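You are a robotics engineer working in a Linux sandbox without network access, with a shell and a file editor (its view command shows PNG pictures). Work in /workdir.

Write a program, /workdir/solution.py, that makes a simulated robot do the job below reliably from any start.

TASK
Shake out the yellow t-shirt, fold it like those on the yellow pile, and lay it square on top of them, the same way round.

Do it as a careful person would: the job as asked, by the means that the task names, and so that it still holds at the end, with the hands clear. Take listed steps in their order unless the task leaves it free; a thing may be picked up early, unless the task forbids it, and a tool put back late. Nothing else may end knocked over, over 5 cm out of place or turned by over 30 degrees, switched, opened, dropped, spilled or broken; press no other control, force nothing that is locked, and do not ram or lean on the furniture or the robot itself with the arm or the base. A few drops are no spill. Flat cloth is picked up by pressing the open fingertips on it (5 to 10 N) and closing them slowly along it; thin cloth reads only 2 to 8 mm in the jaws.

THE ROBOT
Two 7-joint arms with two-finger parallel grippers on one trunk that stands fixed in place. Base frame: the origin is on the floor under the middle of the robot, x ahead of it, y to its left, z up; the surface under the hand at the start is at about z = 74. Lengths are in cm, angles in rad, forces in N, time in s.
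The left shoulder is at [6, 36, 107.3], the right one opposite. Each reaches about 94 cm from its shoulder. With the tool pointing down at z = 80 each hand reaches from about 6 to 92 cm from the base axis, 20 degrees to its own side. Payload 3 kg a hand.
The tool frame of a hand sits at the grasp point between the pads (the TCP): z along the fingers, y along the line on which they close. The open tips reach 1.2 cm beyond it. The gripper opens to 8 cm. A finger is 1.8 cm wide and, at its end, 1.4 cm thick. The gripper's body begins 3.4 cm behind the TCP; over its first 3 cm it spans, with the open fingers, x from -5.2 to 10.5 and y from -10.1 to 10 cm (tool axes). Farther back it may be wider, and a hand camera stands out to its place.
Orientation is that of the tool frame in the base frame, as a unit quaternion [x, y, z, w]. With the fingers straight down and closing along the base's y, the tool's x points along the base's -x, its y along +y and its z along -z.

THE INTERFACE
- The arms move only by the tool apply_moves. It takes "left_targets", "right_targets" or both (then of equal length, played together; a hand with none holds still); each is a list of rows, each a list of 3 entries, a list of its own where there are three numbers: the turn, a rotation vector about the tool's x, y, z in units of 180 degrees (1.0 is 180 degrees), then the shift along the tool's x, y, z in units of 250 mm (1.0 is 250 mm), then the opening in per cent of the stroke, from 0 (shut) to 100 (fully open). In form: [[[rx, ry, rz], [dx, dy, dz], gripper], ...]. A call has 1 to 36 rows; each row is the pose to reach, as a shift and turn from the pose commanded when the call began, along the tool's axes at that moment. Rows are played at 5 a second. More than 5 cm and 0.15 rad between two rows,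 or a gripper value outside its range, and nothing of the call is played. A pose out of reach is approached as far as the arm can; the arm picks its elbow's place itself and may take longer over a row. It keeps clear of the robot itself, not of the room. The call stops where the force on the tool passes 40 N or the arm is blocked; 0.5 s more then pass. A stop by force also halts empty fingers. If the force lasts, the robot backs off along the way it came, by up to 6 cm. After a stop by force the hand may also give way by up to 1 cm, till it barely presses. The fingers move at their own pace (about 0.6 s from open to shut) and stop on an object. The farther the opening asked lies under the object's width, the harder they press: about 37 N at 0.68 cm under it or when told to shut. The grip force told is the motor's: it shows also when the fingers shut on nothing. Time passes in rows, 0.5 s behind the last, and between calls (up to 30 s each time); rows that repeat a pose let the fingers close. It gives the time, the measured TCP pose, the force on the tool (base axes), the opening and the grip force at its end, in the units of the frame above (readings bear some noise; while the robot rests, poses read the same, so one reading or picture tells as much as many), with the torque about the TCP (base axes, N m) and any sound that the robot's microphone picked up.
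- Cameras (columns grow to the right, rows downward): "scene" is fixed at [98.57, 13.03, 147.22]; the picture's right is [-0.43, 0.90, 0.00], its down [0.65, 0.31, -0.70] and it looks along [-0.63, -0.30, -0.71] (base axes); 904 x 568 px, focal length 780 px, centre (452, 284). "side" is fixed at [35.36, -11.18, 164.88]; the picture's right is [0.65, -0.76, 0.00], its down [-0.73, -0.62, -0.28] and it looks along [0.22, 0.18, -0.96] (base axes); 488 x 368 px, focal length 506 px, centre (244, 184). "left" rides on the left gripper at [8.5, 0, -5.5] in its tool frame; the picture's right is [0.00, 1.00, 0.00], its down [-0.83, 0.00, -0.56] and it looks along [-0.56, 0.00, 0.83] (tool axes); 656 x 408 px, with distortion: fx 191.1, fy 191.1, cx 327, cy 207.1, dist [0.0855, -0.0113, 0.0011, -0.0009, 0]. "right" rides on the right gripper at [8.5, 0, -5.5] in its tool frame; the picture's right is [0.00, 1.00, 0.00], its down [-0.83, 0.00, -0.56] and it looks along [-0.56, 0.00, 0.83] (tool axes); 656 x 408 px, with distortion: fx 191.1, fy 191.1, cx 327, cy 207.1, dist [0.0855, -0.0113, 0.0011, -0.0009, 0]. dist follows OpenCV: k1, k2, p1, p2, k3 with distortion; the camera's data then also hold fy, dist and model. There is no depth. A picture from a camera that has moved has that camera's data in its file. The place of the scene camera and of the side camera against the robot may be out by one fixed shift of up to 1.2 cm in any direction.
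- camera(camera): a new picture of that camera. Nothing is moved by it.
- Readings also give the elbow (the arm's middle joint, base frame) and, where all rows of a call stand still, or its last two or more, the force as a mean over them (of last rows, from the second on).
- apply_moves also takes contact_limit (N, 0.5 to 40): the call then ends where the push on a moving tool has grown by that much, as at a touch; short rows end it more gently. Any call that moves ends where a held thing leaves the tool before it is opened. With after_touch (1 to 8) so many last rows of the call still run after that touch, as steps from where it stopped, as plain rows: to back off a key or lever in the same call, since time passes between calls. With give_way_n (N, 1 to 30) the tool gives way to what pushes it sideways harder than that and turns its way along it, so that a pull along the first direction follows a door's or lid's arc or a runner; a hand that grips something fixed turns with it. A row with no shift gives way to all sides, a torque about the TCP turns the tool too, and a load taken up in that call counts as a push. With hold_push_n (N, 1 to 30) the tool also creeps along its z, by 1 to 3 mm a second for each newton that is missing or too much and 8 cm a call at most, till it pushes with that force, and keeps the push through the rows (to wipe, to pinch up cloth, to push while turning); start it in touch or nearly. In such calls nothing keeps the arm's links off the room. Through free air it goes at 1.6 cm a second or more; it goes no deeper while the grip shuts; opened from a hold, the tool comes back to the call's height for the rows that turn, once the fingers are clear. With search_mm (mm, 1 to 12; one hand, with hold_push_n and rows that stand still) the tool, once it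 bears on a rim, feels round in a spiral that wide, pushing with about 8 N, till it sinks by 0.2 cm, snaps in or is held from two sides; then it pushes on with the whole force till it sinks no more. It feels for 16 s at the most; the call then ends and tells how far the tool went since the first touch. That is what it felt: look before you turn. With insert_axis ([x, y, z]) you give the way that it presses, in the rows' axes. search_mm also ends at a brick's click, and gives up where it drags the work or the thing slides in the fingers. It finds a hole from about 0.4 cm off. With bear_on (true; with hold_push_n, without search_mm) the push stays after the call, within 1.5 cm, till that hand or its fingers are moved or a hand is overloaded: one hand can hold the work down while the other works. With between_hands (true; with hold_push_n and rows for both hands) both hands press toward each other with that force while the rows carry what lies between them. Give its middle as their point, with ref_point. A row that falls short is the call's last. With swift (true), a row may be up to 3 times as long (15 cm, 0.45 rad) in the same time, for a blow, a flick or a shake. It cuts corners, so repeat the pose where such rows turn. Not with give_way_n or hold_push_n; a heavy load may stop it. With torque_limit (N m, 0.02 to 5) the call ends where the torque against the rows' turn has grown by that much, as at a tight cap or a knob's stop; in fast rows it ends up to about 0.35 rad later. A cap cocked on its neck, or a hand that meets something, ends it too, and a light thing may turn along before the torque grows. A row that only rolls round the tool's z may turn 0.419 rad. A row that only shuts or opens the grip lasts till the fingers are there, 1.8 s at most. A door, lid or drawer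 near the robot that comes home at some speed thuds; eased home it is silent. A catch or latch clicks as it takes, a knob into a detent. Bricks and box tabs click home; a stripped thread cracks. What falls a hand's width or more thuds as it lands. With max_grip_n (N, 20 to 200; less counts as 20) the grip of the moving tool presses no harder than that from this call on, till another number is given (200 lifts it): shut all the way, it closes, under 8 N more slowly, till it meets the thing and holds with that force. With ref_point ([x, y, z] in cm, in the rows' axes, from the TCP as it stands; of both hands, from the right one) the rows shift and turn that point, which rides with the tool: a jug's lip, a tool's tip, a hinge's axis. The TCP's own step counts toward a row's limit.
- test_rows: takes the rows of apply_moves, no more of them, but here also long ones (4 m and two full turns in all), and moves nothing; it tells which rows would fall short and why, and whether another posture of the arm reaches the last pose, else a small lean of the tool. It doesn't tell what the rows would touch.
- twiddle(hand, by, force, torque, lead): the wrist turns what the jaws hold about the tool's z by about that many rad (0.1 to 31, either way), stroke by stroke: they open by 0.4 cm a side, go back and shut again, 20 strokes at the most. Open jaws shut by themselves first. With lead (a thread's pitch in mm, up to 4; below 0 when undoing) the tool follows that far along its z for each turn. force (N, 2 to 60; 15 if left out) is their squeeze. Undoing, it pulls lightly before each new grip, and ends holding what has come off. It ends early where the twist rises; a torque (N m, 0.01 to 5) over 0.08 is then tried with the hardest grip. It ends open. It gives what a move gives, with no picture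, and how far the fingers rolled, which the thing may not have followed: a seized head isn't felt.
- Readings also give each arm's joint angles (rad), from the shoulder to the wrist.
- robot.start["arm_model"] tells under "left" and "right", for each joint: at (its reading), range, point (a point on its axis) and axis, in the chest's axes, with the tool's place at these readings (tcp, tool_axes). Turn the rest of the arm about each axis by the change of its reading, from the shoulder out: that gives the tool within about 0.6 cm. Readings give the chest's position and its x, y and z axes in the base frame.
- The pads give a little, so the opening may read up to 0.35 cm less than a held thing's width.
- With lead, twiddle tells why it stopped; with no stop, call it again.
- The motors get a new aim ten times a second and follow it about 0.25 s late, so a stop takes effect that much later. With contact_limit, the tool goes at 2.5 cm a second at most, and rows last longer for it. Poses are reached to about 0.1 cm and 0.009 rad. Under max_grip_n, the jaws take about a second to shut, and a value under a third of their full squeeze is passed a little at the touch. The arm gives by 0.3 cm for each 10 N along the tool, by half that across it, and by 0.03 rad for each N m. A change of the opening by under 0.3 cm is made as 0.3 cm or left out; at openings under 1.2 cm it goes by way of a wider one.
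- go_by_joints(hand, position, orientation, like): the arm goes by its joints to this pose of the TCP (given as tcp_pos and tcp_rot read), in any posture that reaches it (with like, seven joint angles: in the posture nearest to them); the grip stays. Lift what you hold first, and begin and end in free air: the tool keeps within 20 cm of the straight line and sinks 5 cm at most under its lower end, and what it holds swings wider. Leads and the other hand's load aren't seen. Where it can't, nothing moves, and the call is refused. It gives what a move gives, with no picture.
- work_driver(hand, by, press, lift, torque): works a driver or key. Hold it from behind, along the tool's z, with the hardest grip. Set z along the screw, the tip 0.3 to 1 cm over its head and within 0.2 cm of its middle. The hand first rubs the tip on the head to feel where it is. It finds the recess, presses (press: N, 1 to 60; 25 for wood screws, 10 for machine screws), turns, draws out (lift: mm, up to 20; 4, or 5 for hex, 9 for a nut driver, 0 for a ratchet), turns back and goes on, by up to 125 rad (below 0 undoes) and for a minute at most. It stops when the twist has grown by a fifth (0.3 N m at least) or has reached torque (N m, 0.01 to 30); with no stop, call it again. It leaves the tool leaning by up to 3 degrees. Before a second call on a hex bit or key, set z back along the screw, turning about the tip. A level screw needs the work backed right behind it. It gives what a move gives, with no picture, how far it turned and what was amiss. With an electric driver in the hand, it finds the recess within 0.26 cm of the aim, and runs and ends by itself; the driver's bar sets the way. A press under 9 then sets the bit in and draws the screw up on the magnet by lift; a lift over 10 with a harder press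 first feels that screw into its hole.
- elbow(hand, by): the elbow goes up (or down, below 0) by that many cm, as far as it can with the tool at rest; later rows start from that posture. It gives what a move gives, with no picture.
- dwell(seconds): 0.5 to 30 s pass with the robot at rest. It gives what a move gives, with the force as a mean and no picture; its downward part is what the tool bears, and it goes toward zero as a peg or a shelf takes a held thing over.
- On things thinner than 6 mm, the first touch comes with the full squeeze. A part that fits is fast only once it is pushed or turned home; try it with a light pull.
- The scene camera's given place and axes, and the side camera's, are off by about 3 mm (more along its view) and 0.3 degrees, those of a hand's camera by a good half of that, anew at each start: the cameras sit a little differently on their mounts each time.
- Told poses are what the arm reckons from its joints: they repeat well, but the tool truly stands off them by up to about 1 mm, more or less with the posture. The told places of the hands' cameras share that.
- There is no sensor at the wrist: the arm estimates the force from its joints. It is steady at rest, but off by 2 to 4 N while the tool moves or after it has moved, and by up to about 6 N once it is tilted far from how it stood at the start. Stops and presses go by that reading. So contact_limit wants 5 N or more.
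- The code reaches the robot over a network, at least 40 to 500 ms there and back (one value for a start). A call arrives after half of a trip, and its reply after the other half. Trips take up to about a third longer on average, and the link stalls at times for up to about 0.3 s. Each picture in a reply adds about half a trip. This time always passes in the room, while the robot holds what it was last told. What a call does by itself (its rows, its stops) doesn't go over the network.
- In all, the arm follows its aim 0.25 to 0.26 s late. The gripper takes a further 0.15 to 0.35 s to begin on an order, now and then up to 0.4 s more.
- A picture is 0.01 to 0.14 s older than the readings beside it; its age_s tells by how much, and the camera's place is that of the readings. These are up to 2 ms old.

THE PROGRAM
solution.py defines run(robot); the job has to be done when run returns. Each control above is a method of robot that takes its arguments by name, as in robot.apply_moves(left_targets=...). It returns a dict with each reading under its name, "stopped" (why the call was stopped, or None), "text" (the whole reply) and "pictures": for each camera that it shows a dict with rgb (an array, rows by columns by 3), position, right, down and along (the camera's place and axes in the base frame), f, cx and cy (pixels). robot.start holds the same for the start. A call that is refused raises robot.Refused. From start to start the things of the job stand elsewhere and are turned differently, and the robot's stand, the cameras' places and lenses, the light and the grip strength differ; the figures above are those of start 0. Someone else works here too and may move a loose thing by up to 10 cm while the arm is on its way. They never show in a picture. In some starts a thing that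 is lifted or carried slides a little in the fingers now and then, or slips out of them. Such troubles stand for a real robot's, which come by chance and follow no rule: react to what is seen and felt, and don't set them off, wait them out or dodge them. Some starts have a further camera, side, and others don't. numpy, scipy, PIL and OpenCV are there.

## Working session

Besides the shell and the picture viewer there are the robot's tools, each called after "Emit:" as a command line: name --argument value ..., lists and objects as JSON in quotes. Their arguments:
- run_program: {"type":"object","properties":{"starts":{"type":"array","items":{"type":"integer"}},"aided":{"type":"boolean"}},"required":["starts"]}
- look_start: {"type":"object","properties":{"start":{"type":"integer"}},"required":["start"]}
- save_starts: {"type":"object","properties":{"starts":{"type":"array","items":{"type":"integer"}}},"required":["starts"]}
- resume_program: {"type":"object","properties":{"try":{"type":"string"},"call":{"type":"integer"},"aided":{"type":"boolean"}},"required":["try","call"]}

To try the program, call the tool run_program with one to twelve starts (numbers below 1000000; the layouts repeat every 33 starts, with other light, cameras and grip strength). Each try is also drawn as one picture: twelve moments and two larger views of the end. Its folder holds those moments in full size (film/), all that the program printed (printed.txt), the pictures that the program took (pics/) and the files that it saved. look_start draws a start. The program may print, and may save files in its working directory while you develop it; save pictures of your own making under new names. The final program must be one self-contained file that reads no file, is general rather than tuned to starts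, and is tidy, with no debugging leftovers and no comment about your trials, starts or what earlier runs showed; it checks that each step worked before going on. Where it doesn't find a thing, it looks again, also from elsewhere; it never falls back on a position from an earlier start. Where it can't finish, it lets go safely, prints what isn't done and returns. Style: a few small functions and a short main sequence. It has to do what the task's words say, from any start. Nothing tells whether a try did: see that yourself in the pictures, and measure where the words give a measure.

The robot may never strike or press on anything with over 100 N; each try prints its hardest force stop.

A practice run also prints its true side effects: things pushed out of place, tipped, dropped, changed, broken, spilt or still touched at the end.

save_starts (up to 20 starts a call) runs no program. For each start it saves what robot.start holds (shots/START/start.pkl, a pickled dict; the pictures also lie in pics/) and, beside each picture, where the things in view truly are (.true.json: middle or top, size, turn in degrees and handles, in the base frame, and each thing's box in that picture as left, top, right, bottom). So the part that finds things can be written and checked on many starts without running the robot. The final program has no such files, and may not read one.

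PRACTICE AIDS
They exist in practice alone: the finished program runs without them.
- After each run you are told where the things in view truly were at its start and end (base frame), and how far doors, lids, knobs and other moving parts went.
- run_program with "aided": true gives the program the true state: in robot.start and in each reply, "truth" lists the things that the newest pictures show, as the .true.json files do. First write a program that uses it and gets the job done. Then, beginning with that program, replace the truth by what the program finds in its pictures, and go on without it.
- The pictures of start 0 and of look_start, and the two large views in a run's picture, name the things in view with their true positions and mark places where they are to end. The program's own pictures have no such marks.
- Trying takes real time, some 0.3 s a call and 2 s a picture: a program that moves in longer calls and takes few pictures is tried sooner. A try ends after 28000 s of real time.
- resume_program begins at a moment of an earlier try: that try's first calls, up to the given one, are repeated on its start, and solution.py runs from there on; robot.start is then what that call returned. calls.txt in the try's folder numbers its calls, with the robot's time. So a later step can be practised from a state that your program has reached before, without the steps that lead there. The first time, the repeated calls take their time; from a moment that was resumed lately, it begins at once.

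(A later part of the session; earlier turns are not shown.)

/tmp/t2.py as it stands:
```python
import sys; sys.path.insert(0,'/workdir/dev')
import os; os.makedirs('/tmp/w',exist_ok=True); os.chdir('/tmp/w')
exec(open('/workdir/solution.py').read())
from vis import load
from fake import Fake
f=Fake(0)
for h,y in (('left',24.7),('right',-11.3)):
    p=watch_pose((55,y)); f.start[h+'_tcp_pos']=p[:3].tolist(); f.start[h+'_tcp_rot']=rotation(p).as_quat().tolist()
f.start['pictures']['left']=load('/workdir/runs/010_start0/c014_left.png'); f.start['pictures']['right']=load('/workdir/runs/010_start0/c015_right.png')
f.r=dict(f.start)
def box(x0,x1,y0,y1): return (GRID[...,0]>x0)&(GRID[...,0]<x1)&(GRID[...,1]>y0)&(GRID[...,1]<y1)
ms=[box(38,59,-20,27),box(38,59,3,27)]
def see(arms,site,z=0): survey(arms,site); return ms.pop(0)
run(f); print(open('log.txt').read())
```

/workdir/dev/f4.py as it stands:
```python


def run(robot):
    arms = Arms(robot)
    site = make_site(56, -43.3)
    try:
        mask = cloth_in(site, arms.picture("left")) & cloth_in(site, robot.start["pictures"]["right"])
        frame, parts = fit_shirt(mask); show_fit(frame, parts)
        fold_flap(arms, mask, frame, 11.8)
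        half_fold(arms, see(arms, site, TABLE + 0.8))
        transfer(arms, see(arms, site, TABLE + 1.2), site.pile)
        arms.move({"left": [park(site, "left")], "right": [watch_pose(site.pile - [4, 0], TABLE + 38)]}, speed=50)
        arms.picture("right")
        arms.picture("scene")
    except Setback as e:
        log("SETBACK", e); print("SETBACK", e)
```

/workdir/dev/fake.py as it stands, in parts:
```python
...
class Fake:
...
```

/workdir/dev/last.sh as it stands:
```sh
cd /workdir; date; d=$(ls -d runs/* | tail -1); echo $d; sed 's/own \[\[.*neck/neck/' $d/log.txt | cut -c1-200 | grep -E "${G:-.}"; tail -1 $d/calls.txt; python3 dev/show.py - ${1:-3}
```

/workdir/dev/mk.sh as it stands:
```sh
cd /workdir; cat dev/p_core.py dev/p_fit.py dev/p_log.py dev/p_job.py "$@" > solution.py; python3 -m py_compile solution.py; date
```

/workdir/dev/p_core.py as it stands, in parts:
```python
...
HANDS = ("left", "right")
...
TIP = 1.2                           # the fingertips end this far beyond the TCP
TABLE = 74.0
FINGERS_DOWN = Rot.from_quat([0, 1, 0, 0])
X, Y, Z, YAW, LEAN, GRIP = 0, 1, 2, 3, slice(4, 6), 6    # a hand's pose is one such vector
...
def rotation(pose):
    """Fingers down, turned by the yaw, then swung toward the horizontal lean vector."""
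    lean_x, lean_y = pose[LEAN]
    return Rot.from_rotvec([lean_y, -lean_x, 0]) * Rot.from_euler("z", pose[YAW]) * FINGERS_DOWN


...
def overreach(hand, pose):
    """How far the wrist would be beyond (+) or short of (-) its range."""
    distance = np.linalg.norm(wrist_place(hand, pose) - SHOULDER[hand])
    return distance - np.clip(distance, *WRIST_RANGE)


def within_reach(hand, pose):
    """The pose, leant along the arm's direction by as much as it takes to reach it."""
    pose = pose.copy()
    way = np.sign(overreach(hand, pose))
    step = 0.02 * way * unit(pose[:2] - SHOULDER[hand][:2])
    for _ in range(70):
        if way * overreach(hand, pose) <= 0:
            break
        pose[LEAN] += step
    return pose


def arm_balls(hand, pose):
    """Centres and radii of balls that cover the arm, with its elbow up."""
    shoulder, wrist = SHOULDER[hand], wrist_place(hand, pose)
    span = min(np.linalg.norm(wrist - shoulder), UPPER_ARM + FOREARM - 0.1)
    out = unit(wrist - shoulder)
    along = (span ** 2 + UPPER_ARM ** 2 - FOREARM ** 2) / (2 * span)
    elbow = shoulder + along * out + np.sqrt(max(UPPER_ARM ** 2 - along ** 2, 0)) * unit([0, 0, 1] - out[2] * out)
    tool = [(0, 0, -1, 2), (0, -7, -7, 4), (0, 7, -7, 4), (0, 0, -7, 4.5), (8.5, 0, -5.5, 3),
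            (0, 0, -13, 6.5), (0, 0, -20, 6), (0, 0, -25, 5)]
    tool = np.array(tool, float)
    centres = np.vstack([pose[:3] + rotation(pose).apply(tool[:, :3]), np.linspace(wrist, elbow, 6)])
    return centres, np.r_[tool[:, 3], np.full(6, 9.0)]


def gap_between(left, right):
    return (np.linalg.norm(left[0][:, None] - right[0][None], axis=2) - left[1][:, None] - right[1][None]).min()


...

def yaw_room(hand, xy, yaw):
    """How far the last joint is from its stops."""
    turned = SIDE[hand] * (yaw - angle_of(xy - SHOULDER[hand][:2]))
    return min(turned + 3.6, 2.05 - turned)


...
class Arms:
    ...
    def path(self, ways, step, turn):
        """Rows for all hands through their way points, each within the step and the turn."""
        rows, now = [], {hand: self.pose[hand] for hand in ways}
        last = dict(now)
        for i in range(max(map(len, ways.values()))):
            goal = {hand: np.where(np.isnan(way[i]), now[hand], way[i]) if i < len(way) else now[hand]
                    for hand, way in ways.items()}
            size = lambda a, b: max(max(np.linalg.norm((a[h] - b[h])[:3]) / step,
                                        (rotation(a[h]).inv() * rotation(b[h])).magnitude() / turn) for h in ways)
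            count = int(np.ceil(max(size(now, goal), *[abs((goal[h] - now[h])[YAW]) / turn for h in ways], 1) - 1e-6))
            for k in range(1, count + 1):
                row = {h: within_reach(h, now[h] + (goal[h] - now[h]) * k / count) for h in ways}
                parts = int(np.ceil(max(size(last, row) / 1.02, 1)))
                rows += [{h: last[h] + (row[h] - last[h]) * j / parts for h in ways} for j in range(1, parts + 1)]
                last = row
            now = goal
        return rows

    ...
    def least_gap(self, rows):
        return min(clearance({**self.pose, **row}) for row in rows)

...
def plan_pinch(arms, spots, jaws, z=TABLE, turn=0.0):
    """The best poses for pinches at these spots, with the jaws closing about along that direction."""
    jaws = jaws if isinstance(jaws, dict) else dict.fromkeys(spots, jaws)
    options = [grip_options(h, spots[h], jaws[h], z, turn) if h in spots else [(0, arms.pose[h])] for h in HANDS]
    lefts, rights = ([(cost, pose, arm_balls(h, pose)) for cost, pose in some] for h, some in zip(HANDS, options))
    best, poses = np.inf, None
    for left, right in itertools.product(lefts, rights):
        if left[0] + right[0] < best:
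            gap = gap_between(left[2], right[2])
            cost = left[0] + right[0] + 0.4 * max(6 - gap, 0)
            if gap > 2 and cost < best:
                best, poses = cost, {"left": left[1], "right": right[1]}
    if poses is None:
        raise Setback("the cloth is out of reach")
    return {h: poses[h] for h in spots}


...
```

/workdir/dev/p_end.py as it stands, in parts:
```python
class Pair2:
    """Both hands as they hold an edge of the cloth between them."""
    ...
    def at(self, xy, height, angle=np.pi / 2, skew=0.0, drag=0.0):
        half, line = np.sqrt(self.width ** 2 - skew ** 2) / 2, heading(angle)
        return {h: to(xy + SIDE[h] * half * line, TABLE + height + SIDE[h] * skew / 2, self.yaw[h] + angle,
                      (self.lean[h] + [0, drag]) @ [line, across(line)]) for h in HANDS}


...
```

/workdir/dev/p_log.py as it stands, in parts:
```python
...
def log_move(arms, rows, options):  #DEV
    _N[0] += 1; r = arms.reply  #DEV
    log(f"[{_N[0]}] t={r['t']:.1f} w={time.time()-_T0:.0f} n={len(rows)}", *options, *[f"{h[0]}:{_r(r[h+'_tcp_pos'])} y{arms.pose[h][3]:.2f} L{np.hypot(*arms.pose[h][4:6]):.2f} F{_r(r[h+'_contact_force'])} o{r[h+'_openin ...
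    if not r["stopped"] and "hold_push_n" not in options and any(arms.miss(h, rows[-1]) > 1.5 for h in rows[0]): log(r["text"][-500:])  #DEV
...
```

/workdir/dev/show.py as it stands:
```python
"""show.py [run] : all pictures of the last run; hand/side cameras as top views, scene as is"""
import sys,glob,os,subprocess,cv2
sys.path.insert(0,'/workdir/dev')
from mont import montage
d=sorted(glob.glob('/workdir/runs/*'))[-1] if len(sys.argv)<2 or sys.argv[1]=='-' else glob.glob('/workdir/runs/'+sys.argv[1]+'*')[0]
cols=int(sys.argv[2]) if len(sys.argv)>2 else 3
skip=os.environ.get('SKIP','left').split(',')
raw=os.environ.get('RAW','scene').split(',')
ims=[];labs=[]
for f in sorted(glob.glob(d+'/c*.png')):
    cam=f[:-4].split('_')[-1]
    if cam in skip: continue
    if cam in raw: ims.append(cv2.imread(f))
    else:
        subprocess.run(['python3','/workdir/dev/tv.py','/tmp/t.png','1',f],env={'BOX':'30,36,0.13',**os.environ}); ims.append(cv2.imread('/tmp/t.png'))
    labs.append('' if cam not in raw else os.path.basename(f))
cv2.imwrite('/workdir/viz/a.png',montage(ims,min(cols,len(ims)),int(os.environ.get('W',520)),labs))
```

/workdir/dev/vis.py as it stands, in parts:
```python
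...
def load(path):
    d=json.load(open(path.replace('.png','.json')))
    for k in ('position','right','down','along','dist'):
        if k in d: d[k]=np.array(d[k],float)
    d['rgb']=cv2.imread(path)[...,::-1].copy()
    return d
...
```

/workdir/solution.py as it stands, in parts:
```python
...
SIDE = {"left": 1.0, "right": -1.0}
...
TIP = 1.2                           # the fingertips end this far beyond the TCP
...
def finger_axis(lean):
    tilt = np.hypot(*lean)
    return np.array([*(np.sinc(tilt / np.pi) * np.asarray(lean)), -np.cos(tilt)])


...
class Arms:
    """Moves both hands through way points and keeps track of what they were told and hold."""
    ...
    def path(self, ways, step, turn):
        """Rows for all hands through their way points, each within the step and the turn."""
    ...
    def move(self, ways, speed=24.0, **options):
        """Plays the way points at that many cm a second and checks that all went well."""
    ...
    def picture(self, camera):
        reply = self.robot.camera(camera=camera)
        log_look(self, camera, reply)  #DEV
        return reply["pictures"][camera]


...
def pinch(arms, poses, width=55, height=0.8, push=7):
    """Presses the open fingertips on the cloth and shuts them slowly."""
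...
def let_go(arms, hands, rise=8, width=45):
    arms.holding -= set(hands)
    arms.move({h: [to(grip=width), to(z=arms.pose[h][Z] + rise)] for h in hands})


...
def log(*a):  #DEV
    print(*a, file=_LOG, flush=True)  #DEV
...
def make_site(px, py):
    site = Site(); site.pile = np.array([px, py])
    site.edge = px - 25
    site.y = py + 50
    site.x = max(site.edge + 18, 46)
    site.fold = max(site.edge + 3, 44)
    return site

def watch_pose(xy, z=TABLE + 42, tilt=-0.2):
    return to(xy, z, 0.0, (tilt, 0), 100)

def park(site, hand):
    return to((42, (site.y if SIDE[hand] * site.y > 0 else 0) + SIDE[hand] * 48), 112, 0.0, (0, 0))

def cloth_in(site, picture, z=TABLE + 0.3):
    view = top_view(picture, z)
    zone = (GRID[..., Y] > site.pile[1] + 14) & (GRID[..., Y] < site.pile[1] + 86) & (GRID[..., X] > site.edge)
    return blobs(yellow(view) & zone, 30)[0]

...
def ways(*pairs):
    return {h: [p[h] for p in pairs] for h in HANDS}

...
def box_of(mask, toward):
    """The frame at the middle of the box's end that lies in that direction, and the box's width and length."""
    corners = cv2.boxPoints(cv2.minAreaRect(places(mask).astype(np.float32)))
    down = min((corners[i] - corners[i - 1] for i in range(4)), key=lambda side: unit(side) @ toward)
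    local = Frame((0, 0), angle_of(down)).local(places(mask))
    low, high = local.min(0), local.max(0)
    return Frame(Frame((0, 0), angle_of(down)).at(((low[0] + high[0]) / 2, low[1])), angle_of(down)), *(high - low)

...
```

```bash
cd /workdir; python3 - <<'EOF'
s=open('/workdir/dev/p_core.py').read()
old=s[s.index("def within_reach"):s.index("def arm_balls")]
s=s.replace(old,'')
old=s[s.index("def gap_between"):s.index("def yaw_room")]
new='''def gaps_between(left, right):
    return np.linalg.norm(left[0][:, None] - right[0][None], axis=2) - left[1][:, None] - right[1][None]


def clearance(poses):
    return gaps_between(*(arm_balls(hand, poses[hand]) for hand in HANDS)).min()


def headroom(pose):
    """The height of the gripper body's lowest corner over the table."""
    return pose[Z] + rotation(pose).apply(BODY_CORNERS)[:, Z].min() - TABLE


def eased(goals, others):
    """The goals, leant as little as it takes to reach them, clear of the table and of the other arm."""
    def leant(change):
        return {h: goals[h] + np.r_[0, 0, 0, 0, d, 0] for h, d in zip(goals, change.reshape(-1, 2))}

    def strains(change):
        poses = leant(change)
        gaps = gaps_between(*(arm_balls(h, poses.get(h, others[h])) for h in HANDS))
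        return np.r_[1.5 * change, np.linalg.norm(np.minimum(gaps - 4, 0)), [2 * overreach(h, p) for h, p in poses.items()],
                     [3 * min(headroom(p) - 1, 0) for p in poses.values()]]

    none = np.zeros(2 * len(goals))
    return leant(optimize.least_squares(strains, none, max_nfev=25, xtol=0.01).x) if strains(none).any() else goals


'''
s=s.replace(old,new)
s=s.replace("gap = gap_between(left[2], right[2])","gap = gaps_between(left[2], right[2]).min()")
s=s.replace("row = {h: within_reach(h, now[h] + (goal[h] - now[h]) * k / count) for h in ways}","row = eased({h: now[h] + (goal[h] - now[h]) * k / count for h in ways}, self.pose)")
s=s.replace("TABLE = 74.0\n","BODY_CORNERS = np.array([(-5.2, 0, -3.4), (10.5, 0, -3.4)] + [(x, y, -3.4) for x in (-3, 3) for y in (-10, 10)])\nTABLE = 74.0\n")
s=s.replace("0.4 * max(6 - gap, 0)","0.3 * max(8 - gap, 0)")
open('/workdir/dev/p_core.py','w').write(s)
s=open('/workdir/dev/p_log.py').read()
s=s.replace('''n={len(rows)}", *options''','''n={len(rows)} g{arms.least_gap(rows):.0f}", *options''')
s=s.replace('''L{np.hypot(*arms.pose[h][4:6]):.2f}''','''L{arms.pose[h][4]:.2f},{arms.pose[h][5]:.2f}''')
open('/workdir/dev/p_log.py','w').write(s)
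EOF
sh dev/mk.sh dev/p_end.py dev/f4.py; time python3 /tmp/t2.py | sed 's/F\[[^]]*\]//g; s/q\[[^]]*\]//g' | grep -v look| cut -c1-300
```

```text
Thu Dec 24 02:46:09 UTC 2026
fit [44.0, 26.2] -83.9 {'collar': (1.0, 1.0), 'shoulder': (1.0, 0.2), 'sleeve': (0.8, 0.0), 'cuff': (0.9, 0.0), 'armpit': (0.7, 0.0), 'side': (1.0, 0.0), 'hem': (1.0, 0.4)}
[2] t=1.6 w=1 n=4 g10 swift l:[68.6, 14.5, 84.2] y-0.43 L0.00,0.00  o2.8000000000000003  r:[64.5, -17.1, 84.2] y0.11 L0.00,0.00  o2.8000000000000003  
[3] t=3.0 w=1 n=3 g10 l:[68.6, 14.5, 76.0] y-0.43 L0.00,0.00  o2.8000000000000003  r:[64.5, -17.1, 76.0] y0.11 L0.00,0.00  o2.8000000000000003  
[4] t=6.0 w=1 n=11 g10 hold_push_n l:[68.6, 14.5, 75.4] y-0.43 L-0.00,-0.00  o0.3  r:[64.5, -17.1, 75.4] y0.11 L-0.00,0.00  o0.3  
[5] t=9.4 w=1 n=13 g10 l:[45.5, 12.1, 76.5] y-0.43 L0.00,0.00  o0.3  r:[55.8, -18.0, 76.5] y0.11 L0.00,0.00  o0.3  
[6] t=10.8 w=1 n=3 g13 l:[45.5, 12.1, 84.5] y-0.43 L0.00,0.00  o2.8000000000000003  r:[55.8, -18.0, 84.5] y0.11 L0.00,0.00  o2.8000000000000003  
[7] t=12.4 w=1 n=4 g12 swift l:[55.0, 24.7, 116.0] y0.00 L-0.20,0.00  o8.0  r:[55.0, -11.3, 116.0] y0.00 L-0.20,0.00  o8.0  
strip [ 48.50000102 -19.75000045] 1.5707963705062866 20.500002032579616 46.50000089608345 {'left': array([ 57.10000096, -18.45000007]), 'right': array([ 39.90000096, -18.45000082])} 4.720100425832415
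[10] t=14.4 w=1 n=6 g4 swift l:[57.3, -18.5, 84.2] y0.00 L-0.15,-0.00  o3.2  r:[39.5, -18.5, 84.1] y0.00 L0.28,-0.01  o3.2  
[11] t=15.8 w=1 n=3 g4 l:[57.3, -18.5, 76.0] y0.00 L-0.15,-0.00  o3.2  r:[39.5, -18.5, 75.9] y0.00 L0.28,-0.01  o3.2  
[12] t=18.8 w=1 n=11 g4 hold_push_n l:[57.3, -18.5, 75.4] y0.00 L-0.15,-0.00  o0.3  r:[39.5, -18.5, 75.4] y0.00 L0.28,-0.01  o0.3  
[13] t=23.4 w=1 n=19 g4 l:[57.1, 22.6, 77.0] y0.00 L-0.21,-0.02  o0.3  r:[39.9, 22.6, 77.0] y0.00 L0.39,0.02  o0.3  
[14] t=24.8 w=1 n=3 g4 l:[57.1, 22.6, 85.0] y0.00 L-0.24,-0.03  o3.2  r:[39.9, 22.6, 85.0] y0.00 L0.46,0.05  o3.2  
[15] t=26.6 w=1 n=5 g4 swift l:[55.0, 24.7, 116.0] y0.00 L-0.20,0.00  o8.0  r:[55.0, -11.3, 116.0] y0.00 L-0.20,0.00  o8.0  
packet [48.50000051 26.75000045] -1.5707963705062866 20.500001027217643 23.50000089608347 {'left': array([57.10000043, 24.95000007]), 'right': array([39.90000043, 24.95000082])} 3.454208091034541
[18] t=29.0 w=1 n=8 g4 swift l:[57.5, 25.0, 84.1] y-3.14 L-0.34,-0.02  o4.0  r:[39.5, 25.0, 84.1] y-0.00 L0.39,0.03  o4.0  
[19] t=30.4 w=1 n=3 g5 l:[57.5, 25.0, 76.3] y-3.14 L-0.34,-0.02  o4.0  r:[39.5, 25.0, 76.3] y-0.00 L0.39,0.03  o4.0  
[20] t=33.4 w=1 n=11 g6 hold_push_n l:[57.5, 25.0, 75.4] y-3.14 L-0.34,-0.02  o0.3  r:[39.5, 25.0, 75.4] y-0.00 L0.39,0.03  o0.3  
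[21] t=36.0 w=2 n=9 g4 l:[57.5, 9.0, 106.0] y-3.14 L-0.34,-0.06  o0.3  r:[39.5, 9.0, 106.0] y-0.00 L0.42,0.10  o0.3  
[23] t=40.2 w=2 n=17 g6 l:[43.8, -34.3, 106.0] y-1.57 L0.02,-0.34  o0.3  r:[43.8, -52.3, 106.0] y1.57 L-0.03,0.39  o0.3  
[25] t=44.2 w=2 n=16 g13 l:[64.3, -34.3, 81.5] y-1.57 L0.47,-0.78  o0.3  r:[64.3, -52.3, 81.5] y1.57 L-0.03,0.39  o0.3  
[27] t=45.6 w=2 n=3 g15 l:[64.3, -34.3, 89.5] y-1.57 L0.53,-0.84  o2.8000000000000003  r:[64.3, -52.3, 89.5] y1.57 L-0.03,0.39  o2.8000000000000003  
[28] t=48.4 w=2 n=10 g23 swift l:[42.0, 54.7, 112.0] y0.00 L0.00,-0.00  o2.8000000000000003  r:[52.0, -43.3, 112.0] y0.00 L-0.20,0.00  o8.0  

real	0m2.270s
user	0m2.296s
sys	0m0.158s
```

Emit:
resume_program --try "010_start0" --call 40 --aided true

```text
start 0: the program ran to its end; ended at 187 s after 30 calls; force stops 0; side effects: none; picture: runs/018_start0/film.png
truly, at the start (base frame, cm): yellow t-shirt middle [57.6, 2.6, 77.0], its own corners (two of the hem, then the upper outer ends) [[50.0, 5.3, 74.2], [56.3, -0.1, 74.5], [55.8, -5.8, 74.1], [52.8, 11.9, 74.1]], the middle of its top edge [67.3, -0.6, 74.9], 18% lying open; folded yellow t-shirt middle [56.0, -43.3, 77.1], turned -89.0 degrees; folded yellow t-shirt middle [56.8, -42.8, 75.0], turned -91.0 degrees; eaves frame middle [63.0, 54.0, 74.5], turned -90.0 degrees; potted nerve plant middle [39.0, 46.5, 77.3], turned -90.0 degrees; glasshouse roof middle [49.0, 54.0, 77.3], turned -90.0 degrees
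truly, at the end (base frame, cm): yellow t-shirt middle [48.4, -38.5, 77.9], its own corners (two of the hem, then the upper outer ends) [[66.5, -38.9, 80.6], [61.6, -50.8, 80.6], [47.3, -32.4, 77.7], [43.7, -31.1, 76.8]], the middle of its top edge [36.6, -24.1, 74.2], 39% lying open; folded yellow t-shirt middle [56.0, -43.3, 77.1], turned -89.0 degrees; potted moss middle [39.0, 54.0, 76.5], turned -90.0 degrees; potted nerve plant middle [39.0, 46.5, 77.3], turned -90.0 degrees; glasshouse roof middle [49.0, 54.0, 77.3], turned -90.0 degrees; folded yellow t-shirt middle [56.8, -42.8, 75.0], turned -91.0 degrees; eaves frame middle [63.0, 54.0, 74.5], turned -90.0 degrees
```

```bash
cd /workdir; W=640 BOX=22,30,0.08 sh dev/last.sh 3 | sed 's/F\[[^]]*\]//g'
```

```text
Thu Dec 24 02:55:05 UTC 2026
runs/018_start0
[1] look left neck [45.4, 26.3, 74.2] open 0.69 top 77.0{}
fit [43.9, 26.2] -83.8 {'collar': (1.0, 1.0), 'shoulder': (1.0, 0.2), 'sleeve': (0.8, 0.0), 'cuff': (0.9, 0.0), 'armpit': (0.8, 0.0), 'side': (1.0, 0.0), 'hem': (1.0, 0.4)}
[2] t=108.4 w=6 n=4 g10 swift l:[68.6, 14.5, 84.5] y-0.43 L0.00,0.00  o2.77 q[0.6, -0.3, 0.3, -0.3] r:[64.5, -17.0, 84.5] y0.11 L0.00,0.00  o2.75 q[0.2, 0.2, -0.1, 0.
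[3] t=110.2 w=10 n=3 g10 l:[68.6, 14.6, 76.0] y-0.43 L0.00,0.00  o2.77 q[0.6, -0.3, 0.4, -0.3] r:[64.6, -17.0, 76.1] y0.11 L0.00,0.00  o2.75 q[0.2, 0.1, -0.1, 0.3] 
[4] t=113.6 w=32 n=11 g10 hold_push_n l:[68.8, 14.6, 75.5] y-0.43 L0.01,-0.00  o0.31 q[0.6, -0.3, 0.4, -0.3] r:[64.6, -17.0, 75.4] y0.10 L0.01,0.00  o0.13 q[0.2, 0.1
[5] t=117.2 w=60 n=13 g10 l:[45.4, 12.0, 76.4] y-0.43 L0.01,-0.00  o0.31 q[0.9, -0.2, 0.4, -0.2] r:[55.7, -18.1, 76.3] y0.10 L0.01,0.00  o0.13 q[0.2, 0.1, -0.2, 0.4] 
[6] t=123.8 w=111 n=3 g13 l:[45.3, 12.0, 84.3] y-0.43 L0.01,-0.00  o2.81 q[1.0, -0.4, 0.2, -0.0] r:[55.7, -18.1, 84.3] y0.10 L0.01,0.00  o2.83 q[0.2, 0.2, -0.1, 0.3] 
[7] t=125.8 w=114 n=4 g12 swift l:[55.0, 24.6, 115.8] y0.00 L-0.20,0.00  o7.99 q[0.8, -0.6, 0.0, 0.2] r:[55.0, -11.3, 115.7] y0.00 L-0.20,0.00  o7.96 q[0.2, 0.2, 0.1,
[8] look left neck [45.9, 26.1, 74.2] open 0.45 top 77.7{}
[9] look right neck [45.9, 26.1, 74.2] open 0.45 top 77.7{}
strip [ 51.4539516  -19.91887386] 1.7512444257736206 19.20499115239972 47.02787834697418 {'left': array([ 58.20469522, -16.24770774]), 'right': array([ 43.30466832, -18.15275326])} 6.959059040545089
[10] t=130.7 w=120 n=8 g4 swift l:[58.6, -16.2, 83.8] y-2.96 L-0.30,-0.05  o3.2 q[0.8, -0.0, 0.3, -2.3] r:[42.9, -18.4, 83.9] y0.18 L0.30,0.05  o3.17 q[0.2, 0.0, -1.3
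[11] t=132.5 w=126 n=3 g7 l:[58.6, -16.2, 75.7] y-2.96 L-0.30,-0.05  o3.2 q[0.7, -0.0, 0.3, -2.4] r:[42.9, -18.3, 75.9] y0.18 L0.30,0.05  o3.17 q[-0.0, 0.3, -2.1, 2.1
[12] t=137.1 w=157 n=11 g7 hold_push_n l:[58.5, -16.3, 75.6] y-2.96 L-0.30,-0.05  o0.22 q[0.8, -0.0, 0.3, -2.4] r:[42.9, -18.3, 75.8] y0.19 L0.29,0.06  o0.36 q[-0.1, 
[13] t=142.1 w=194 n=19 g4 l:[50.7, 24.7, 76.6] y-2.96 L-0.31,-0.05  o0.23 q[0.4, -0.2, 0.3, -3.0] r:[36.2, 22.7, 76.8] y0.19 L0.31,0.06  o0.34 q[0.7, 0.5, -1.1, 1.7
[14] t=144.5 w=213 n=3 g4 l:[50.7, 24.7, 84.6] y-2.96 L-0.33,-0.07  o3.22 q[0.4, -0.2, 0.3, -3.0] r:[36.1, 22.7, 84.8] y0.19 L0.35,0.09  o3.15 q[0.6, 0.5, -1.0, 1.7]
[15] t=147.1 w=220 n=8 g4 swift l:[55.1, 24.9, 115.6] y0.00 L-0.20,0.00  o7.99 q[0.5, -0.3, 0.0, 0.2] r:[55.2, -11.4, 115.8] y0.00 L-0.20,0.00  o7.96 q[-0.3, 0.8, 0.0
[16] look left neck [46.5, 26.4, 74.2] open 0.24 top 78.9{}
[17] look right neck [46.5, 26.4, 74.2] open 0.24 top 78.9{}
packet [44.43911053 27.87588564] -1.5313432216644287 18.63022887929553 23.498146860311476 {'left': array([51.77155774, 24.66259791]), 'right': array([37.4550756 , 24.79802014])} 2.7924372024270596
[18] t=152.2 w=227 n=8 g4 swift l:[52.2, 24.7, 83.7] y-3.10 L-0.36,-0.03  o4.0 q[0.4, -0.2, 0.2, -3.1] r:[37.4, 24.8, 84.0] y0.04 L0.41,0.05  o4.05 q[0.7, 0.5, -1.1, 
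[19] t=153.8 w=233 n=3 g5 l:[52.2, 24.6, 76.1] y-3.10 L-0.36,-0.03  o4.0 q[0.4, -0.2, 0.3, -3.1] r:[37.3, 24.8, 76.2] y0.04 L0.41,0.05  o4.05 q[0.8, 0.4, -1.2, 1.9] 
[20] t=163.2 w=301 n=11 g6 hold_push_n l:[52.2, 24.5, 76.1] y-3.11 L-0.36,-0.03  o0.34 q[0.4, -0.2, 0.3, -3.1] r:[37.6, 24.9, 76.0] y0.03 L0.41,0.05  o0.74 q[0.8, 0.
[21] t=167.0 w=328 n=9 g4 l:[52.8, 8.6, 105.7] y-3.11 L-0.39,-0.07  o0.32 q[0.5, -0.1, 0.2, -2.7] r:[38.2, 8.9, 105.6] y0.03 L0.46,0.11  o0.41 q[0.4, 0.6, -0.5, 1.3]
[22] look scene neck [46.4, 27.4, 74.2] open 0.21 top 106.7{}
[23] t=172.8 w=368 n=16 g6 l:[44.0, -35.9, 105.6] y-1.51 L0.04,-0.36  o0.32 q[1.2, -0.1, 0.3, -0.6] r:[43.8, -50.5, 105.9] y1.63 L-0.06,0.41  o0.4 q[0.8, -1.2, -0.3,
[24] look scene neck [37.2, -23.3, 74.2] open 0.24 top 106.6{}
[25] t=178.7 w=415 n=15 g11 l:[62.1, -35.8, 83.0] y-1.51 L0.46,-0.80  o0.32 q[0.9, 0.1, 0.4, -1.0] MISS 2.6 r:[64.3, -50.7, 81.4] y1.63 L-0.06,0.41  o0.4 q[1.9, -2.2
cp_rot: [0.711, -0.673, -0.16, -0.124]
right_contact_force: [-0.3, -0.9, 2.0]
right_moment: [0.03, 0.09, 0.11]
right_opening: 0.4
right_finger_force: 36.9
right_joint angles: [1.932, -1.002, -2.161, 1.833, -0.546, 0.949, -1.655]
right_elbow: [22.69, -60.8, 120.5]
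left joints allow a turn about the tool's z of: [3.142, -3.142]
right joints allow a turn about the tool's z of: [4.189, -2.269]
chest position: [-0.0, -0.0, 107.31]
chest axes: [[1.0, 0.0, 0.0001], [0.0, 1.0, 0.0], [-0.0001, 0.0, 1.0]]
[26] look scene neck [36.6, -24.1, 74.2] open 0.37 top 84.9{}
[27] t=181.3 w=438 n=3 g12 l:[62.1, -35.8, 90.8] y-1.51 L0.51,-0.85  o2.83 q[0.9, 0.1, 0.5, -1.1] r:[64.3, -50.6, 89.3] y1.63 L-0.06,0.41  o2.79 q[1.9, -2.0, -0.5, -1
[28] t=185.5 w=447 n=10 g20 swift l:[41.9, 54.6, 112.2] y0.00 L0.00,0.00  o2.83 q[-0.3, -0.2, -0.1, -0.4] r:[52.0, -43.3, 111.8] y0.00 L-0.20,0.00  o7.99 q[1.7, -2.0, 0
[29] look right neck [36.6, -24.1, 74.2] open 0.39 top 83.9{}
[30] look scene neck [36.6, -24.1, 74.2] open 0.39 top 83.9{}
70 186.7 s camera
```

View /workdir/viz/a.png

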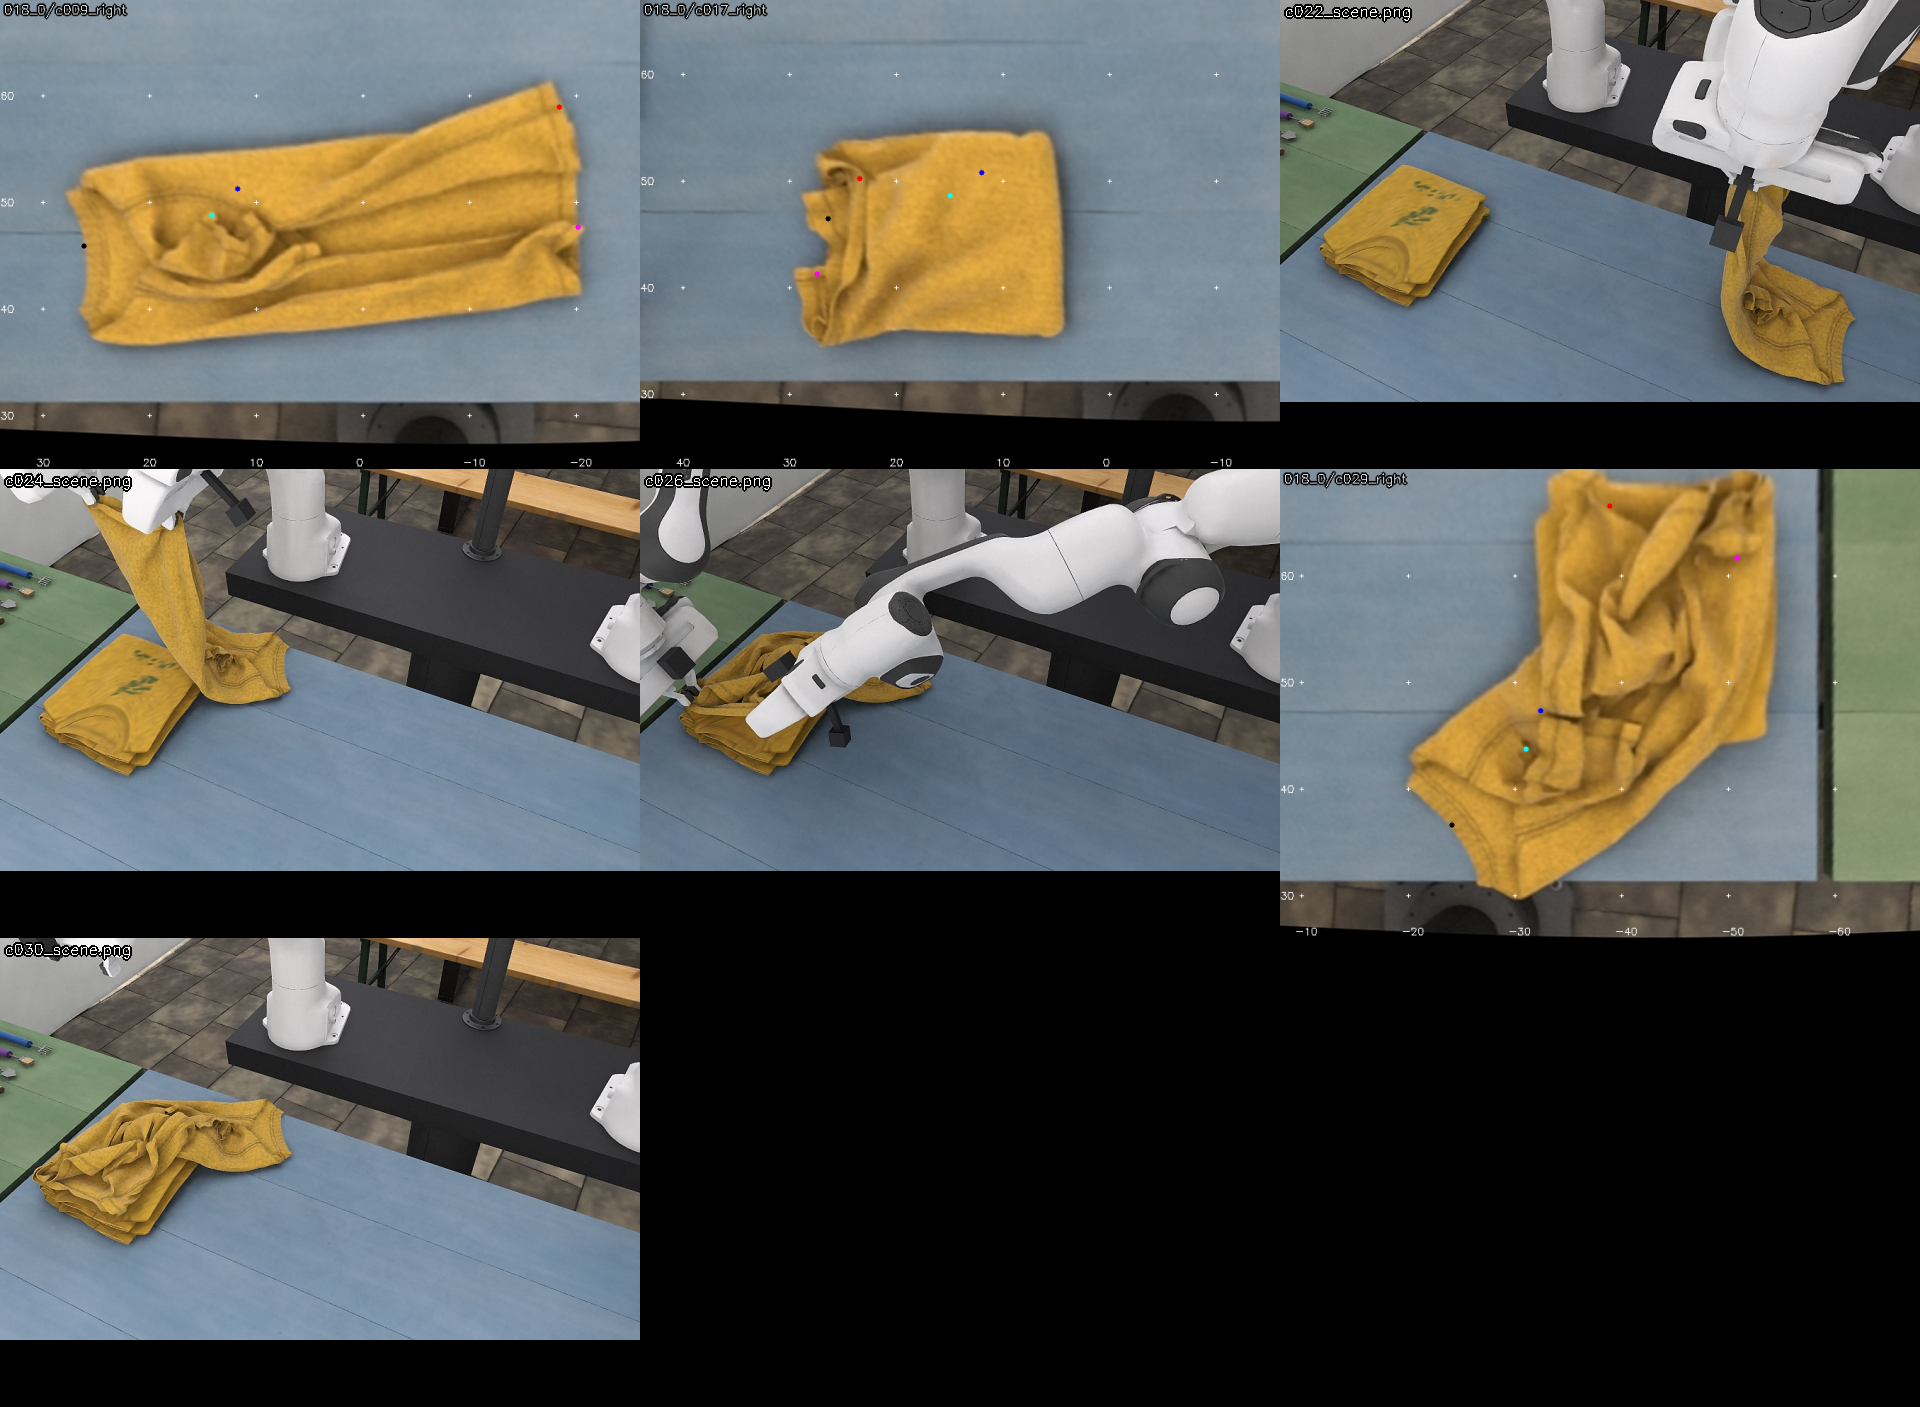

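```bash
cd /workdir; cat > dev/f5.py <<'EOF'


def run(robot):
    arms = Arms(robot)
    site = make_site(61, -48.3)
    try:
        mask = cloth_in(site, arms.picture("left"), TABLE + 0.8) & cloth_in(site, robot.start["pictures"]["right"], TABLE + 0.8)
        frame, width, length = box_of(mask, np.array([0, -1.0]))
        middle = frame.at((0, length / 2))
        spots = {h: middle - SIDE[h] * 6.3 * frame.sideways for h in HANDS}
        poses = {}
        for h, yaw, tilt in (("left", -np.pi, 0.36), ("right", 0, 0.36)):
            lean = np.array([-SIDE[h] * tilt, 0])
            poses[h] = np.r_[np.r_[spots[h], TABLE] - TIP * finger_axis(lean), yaw, lean, 0]
        log(poses, clearance(poses))
        pinch(arms, poses, 75, push=10)
        pair = Pair2(arms)
        top = pair.middle - 14 * frame.down
        arms.move(ways(pair.at(pair.middle - 5 * frame.down, 12, pair.angle), pair.at(top, 25, pair.angle), pair.at(top, 27, pair.angle)))
        arms.picture("scene")
        goal, floor = np.array([56, -18.0]), 0
        far = goal + [13, 0]
        arms.move(ways(*[pair.at(top + (far - top) * s, floor + 27, pair.angle + (np.pi / 2 - pair.angle) * s) for s in np.linspace(0, 1, 7)[1:]]))
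        arms.picture("scene")
        arms.move(ways(*[pair.at(far, floor + 25)] * 2, pair.at(far, floor + 22), pair.at(goal - [10, 0], floor + 2.5)), speed=15)
        let_go(arms, HANDS, width=50)
        arms.move({"left": [park(site, "left")], "right": [watch_pose((52, -18), TABLE + 34)]}, speed=50)
        arms.picture("right")
        arms.picture("scene")
    except Setback as e:
        log("SETBACK", e); print("SETBACK", e)
EOF
sh dev/mk.sh dev/p_end.py dev/f5.py
cat > /tmp/t3.py <<'EOF'
import sys; sys.path.insert(0,'/workdir/dev')
import os; os.makedirs('/tmp/w',exist_ok=True); os.chdir('/tmp/w')
exec(open('/workdir/solution.py').read())
from vis import load
from fake import Fake
f=Fake(3)
for h,y in (('left',19.6),('right',-16.1)):
    p=watch_pose((60,y)); f.start[h+'_tcp_pos']=p[:3].tolist(); f.start[h+'_tcp_rot']=rotation(p).as_quat().tolist()
f.start['pictures']['left']=load('/workdir/runs/015_start3/c051_left.png'); f.start['pictures']['right']=load('/workdir/runs/015_start3/c052_right.png')
f.r=dict(f.start)
run(f); print(open('log.txt').read())
EOF
python3 /tmp/t3.py | sed 's/F\[[^]]*\]//g; s/q\[[^]]*\]//g' | grep -v look| cut -c1-300
```

```text
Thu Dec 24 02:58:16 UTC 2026
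{'left': array([61.34772924,  0.74999996, 75.12307619, -3.14159265, -0.36      ,
        0.        ,  0.        ]), 'right': array([47.90227108,  0.74999941, 75.12307619,  0.        ,  0.36      ,
        0.        ,  0.        ])} 2.9103101997317964
[2] t=2.4 w=0 n=8 g4 swift l:[61.3, 0.7, 84.1] y-3.14 L-0.37,-0.03  o6.0  r:[47.9, 0.7, 84.1] y0.00 L0.40,0.04  o6.0  
[3] t=3.8 w=0 n=3 g4 l:[61.3, 0.7, 75.9] y-3.14 L-0.37,-0.03  o6.0  r:[47.9, 0.7, 75.9] y0.00 L0.40,0.04  o6.0  
[4] t=6.8 w=0 n=11 g5 hold_push_n l:[61.3, 0.7, 75.4] y-3.14 L-0.37,-0.03  o0.3  r:[47.9, 0.7, 75.4] y-0.00 L0.40,0.04  o0.3  
[5] t=9.2 w=0 n=8 g4 l:[61.3, -13.3, 101.0] y-3.14 L-0.29,-0.11  o0.3  r:[47.9, -13.3, 101.0] y-0.00 L0.40,0.04  o0.3  
[7] t=12.4 w=0 n=12 g6 l:[69.0, -11.3, 101.0] y-1.57 L0.03,-0.37  o0.3  r:[69.0, -24.7, 101.0] y1.57 L-0.04,0.40  o0.3  
[9] t=16.0 w=0 n=14 g10 l:[46.0, -11.3, 76.5] y-1.57 L0.03,-0.37  o0.3  r:[46.0, -24.7, 76.5] y1.57 L-0.04,0.40  o0.3  
[10] t=17.4 w=0 n=3 g10 l:[46.0, -11.3, 84.5] y-1.57 L0.03,-0.37  o4.0  r:[46.0, -24.7, 84.5] y1.57 L-0.04,0.40  o4.0  
[11] t=19.6 w=0 n=7 g15 swift l:[42.0, 49.7, 112.0] y0.00 L0.00,0.00  o4.0  r:[52.0, -18.0, 108.0] y0.00 L-0.20,0.00  o8.0  
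```

Emit:
resume_program --try "015_start3" --call 52 --aided true

```text
start 3: the program ran to its end; ended at 155 s after 13 calls; force stops 0; side effects: none; picture: runs/019_start3/film.png
truly, at the start (base frame, cm): yellow t-shirt middle [66.5, -9.5, 77.0], its own corners (two of the hem, then the upper outer ends) [[59.3, -6.0, 74.2], [64.9, -12.1, 74.5], [63.7, -17.6, 74.1], [62.8, 0.3, 74.1]], the middle of its top edge [75.8, -13.8, 74.9], 18% lying open; potted nerve plant middle [44.0, 41.5, 77.3], turned -90.0 degrees; folded yellow t-shirt middle [61.0, -48.3, 77.1], turned -89.0 degrees; folded yellow t-shirt middle [61.9, -47.8, 75.0], turned -91.0 degrees; glasshouse roof middle [54.0, 49.0, 77.3], turned -90.0 degrees; potted moss middle [44.0, 49.0, 76.5], turned -90.0 degrees; eaves frame middle [68.0, 49.0, 74.5], turned -90.0 degrees
truly, at the end (base frame, cm): yellow t-shirt middle [55.1, -17.6, 75.4], its own corners (two of the hem, then the upper outer ends) [[60.5, -11.6, 75.5], [64.9, -24.5, 75.4], [58.7, -17.6, 75.0], [61.7, -7.7, 74.4]], the middle of its top edge [67.8, -18.5, 74.3], 33% lying open; potted moss middle [44.0, 49.0, 76.5], turned -90.0 degrees; potted nerve plant middle [44.0, 41.5, 77.3], turned -90.0 degrees; glasshouse roof middle [54.0, 49.0, 77.3], turned -90.0 degrees; folded yellow t-shirt middle [61.0, -48.3, 77.1], turned -89.0 degrees; folded yellow t-shirt middle [61.9, -47.8, 75.0], turned -91.0 degrees
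```

```bash
cd /workdir; W=800 BOX=20,28,0.07 sh dev/last.sh 2 | sed 's/q\[[^]]*\]//g'
```

```text
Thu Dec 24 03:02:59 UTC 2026
runs/019_start3
[1] look left neck [55.0, -22.6, 74.2] open 0.59 top 77.3{}
{'left': array([61.34772927,  0.74999996, 75.12307619, -3.14159265, -0.36      ,
        0.        ,  0.        ]), 'right': array([47.90227111,  0.74999941, 75.12307619,  0.        ,  0.36      ,
        0.        ,  0.        ])} 2.910310190869154
[2] t=128.1 w=4 n=8 g4 swift l:[61.3, 0.7, 84.2] y-3.14 L-0.37,-0.03 F[0.1, 1.0, 0.5] o5.98  r:[48.0, 0.7, 84.1] y0.00 L0.40,0.04 F[0.7, 0.7, 0.1] o6.02  
[3] t=129.4 w=10 n=3 g4 l:[61.3, 0.8, 76.0] y-3.14 L-0.37,-0.03 F[-1.7, 1.7, 0.7] o5.98  r:[48.1, 0.8, 76.1] y0.00 L0.40,0.04 F[-0.8, 1.1, 4.7] o6.02  
[4] t=140.2 w=85 n=11 g5 hold_push_n l:[61.3, 0.8, 75.8] y-3.14 L-0.37,-0.04 F[-2.1, 3.5, 10.7] o0.51  r:[48.3, 0.9, 76.0] y-0.00 L0.40,0.04 F[-0.5, -0.7, 10.5] o0.61 q[0.4, 0.2,
[5] t=142.4 w=104 n=8 g4 l:[61.0, -13.3, 100.3] y-3.14 L-0.29,-0.11 F[-0.7, 2.3, 1.1] o0.48  r:[48.3, -13.3, 100.5] y-0.00 L0.40,0.04 F[1.5, 1.8, -1.3] o0.61 q[0.2, 0.3, -0.2, 0.
[6] look scene neck [53.9, -14.9, 76.9] open 0.13 top 101.5{}
[7] t=145.7 w=135 n=12 g6 l:[68.8, -11.6, 100.4] y-1.56 L0.04,-0.37 F[-1.3, 0.7, -0.1] o0.45  r:[69.1, -24.6, 100.3] y1.57 L-0.04,0.40 F[0.5, 0.8, 0.4] o0.54 q[0.3, -0.3, 0.6, -
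[8] look scene neck [71.4, -18.9, 76.7] open 0.12 top 101.4{}
[9] t=149.3 w=173 n=14 g9 l:[45.8, -11.4, 76.2] y-1.56 L0.04,-0.37 F[1.5, 0.3, 9.3] o0.45  r:[46.2, -24.6, 76.4] y1.57 L-0.04,0.40 F[4.5, 1.7, 13.7] o0.54 
[10] t=152.5 w=201 n=3 g9 l:[45.6, -11.5, 84.0] y-1.56 L0.04,-0.37 F[-0.5, 0.2, 1.8] o4.06  r:[46.0, -24.6, 84.0] y1.57 L-0.04,0.40 F[1.5, 2.5, 2.3] o4.03 
[11] t=154.6 w=202 n=7 g15 swift l:[42.2, 49.7, 111.6] y0.00 L0.00,0.00 F[-0.7, 1.5, -0.5] o4.06  r:[52.1, -18.2, 107.5] y0.00 L-0.20,0.00 F[0.4, -2.3, -1.3] o8.0 q[0.4, -0.1, 
[12] look right neck [67.8, -18.5, 74.3] open 0.33 top 78.3{}
[13] look scene neck [67.8, -18.5, 74.3] open 0.33 top 78.3{}
65 154.8 s camera
```

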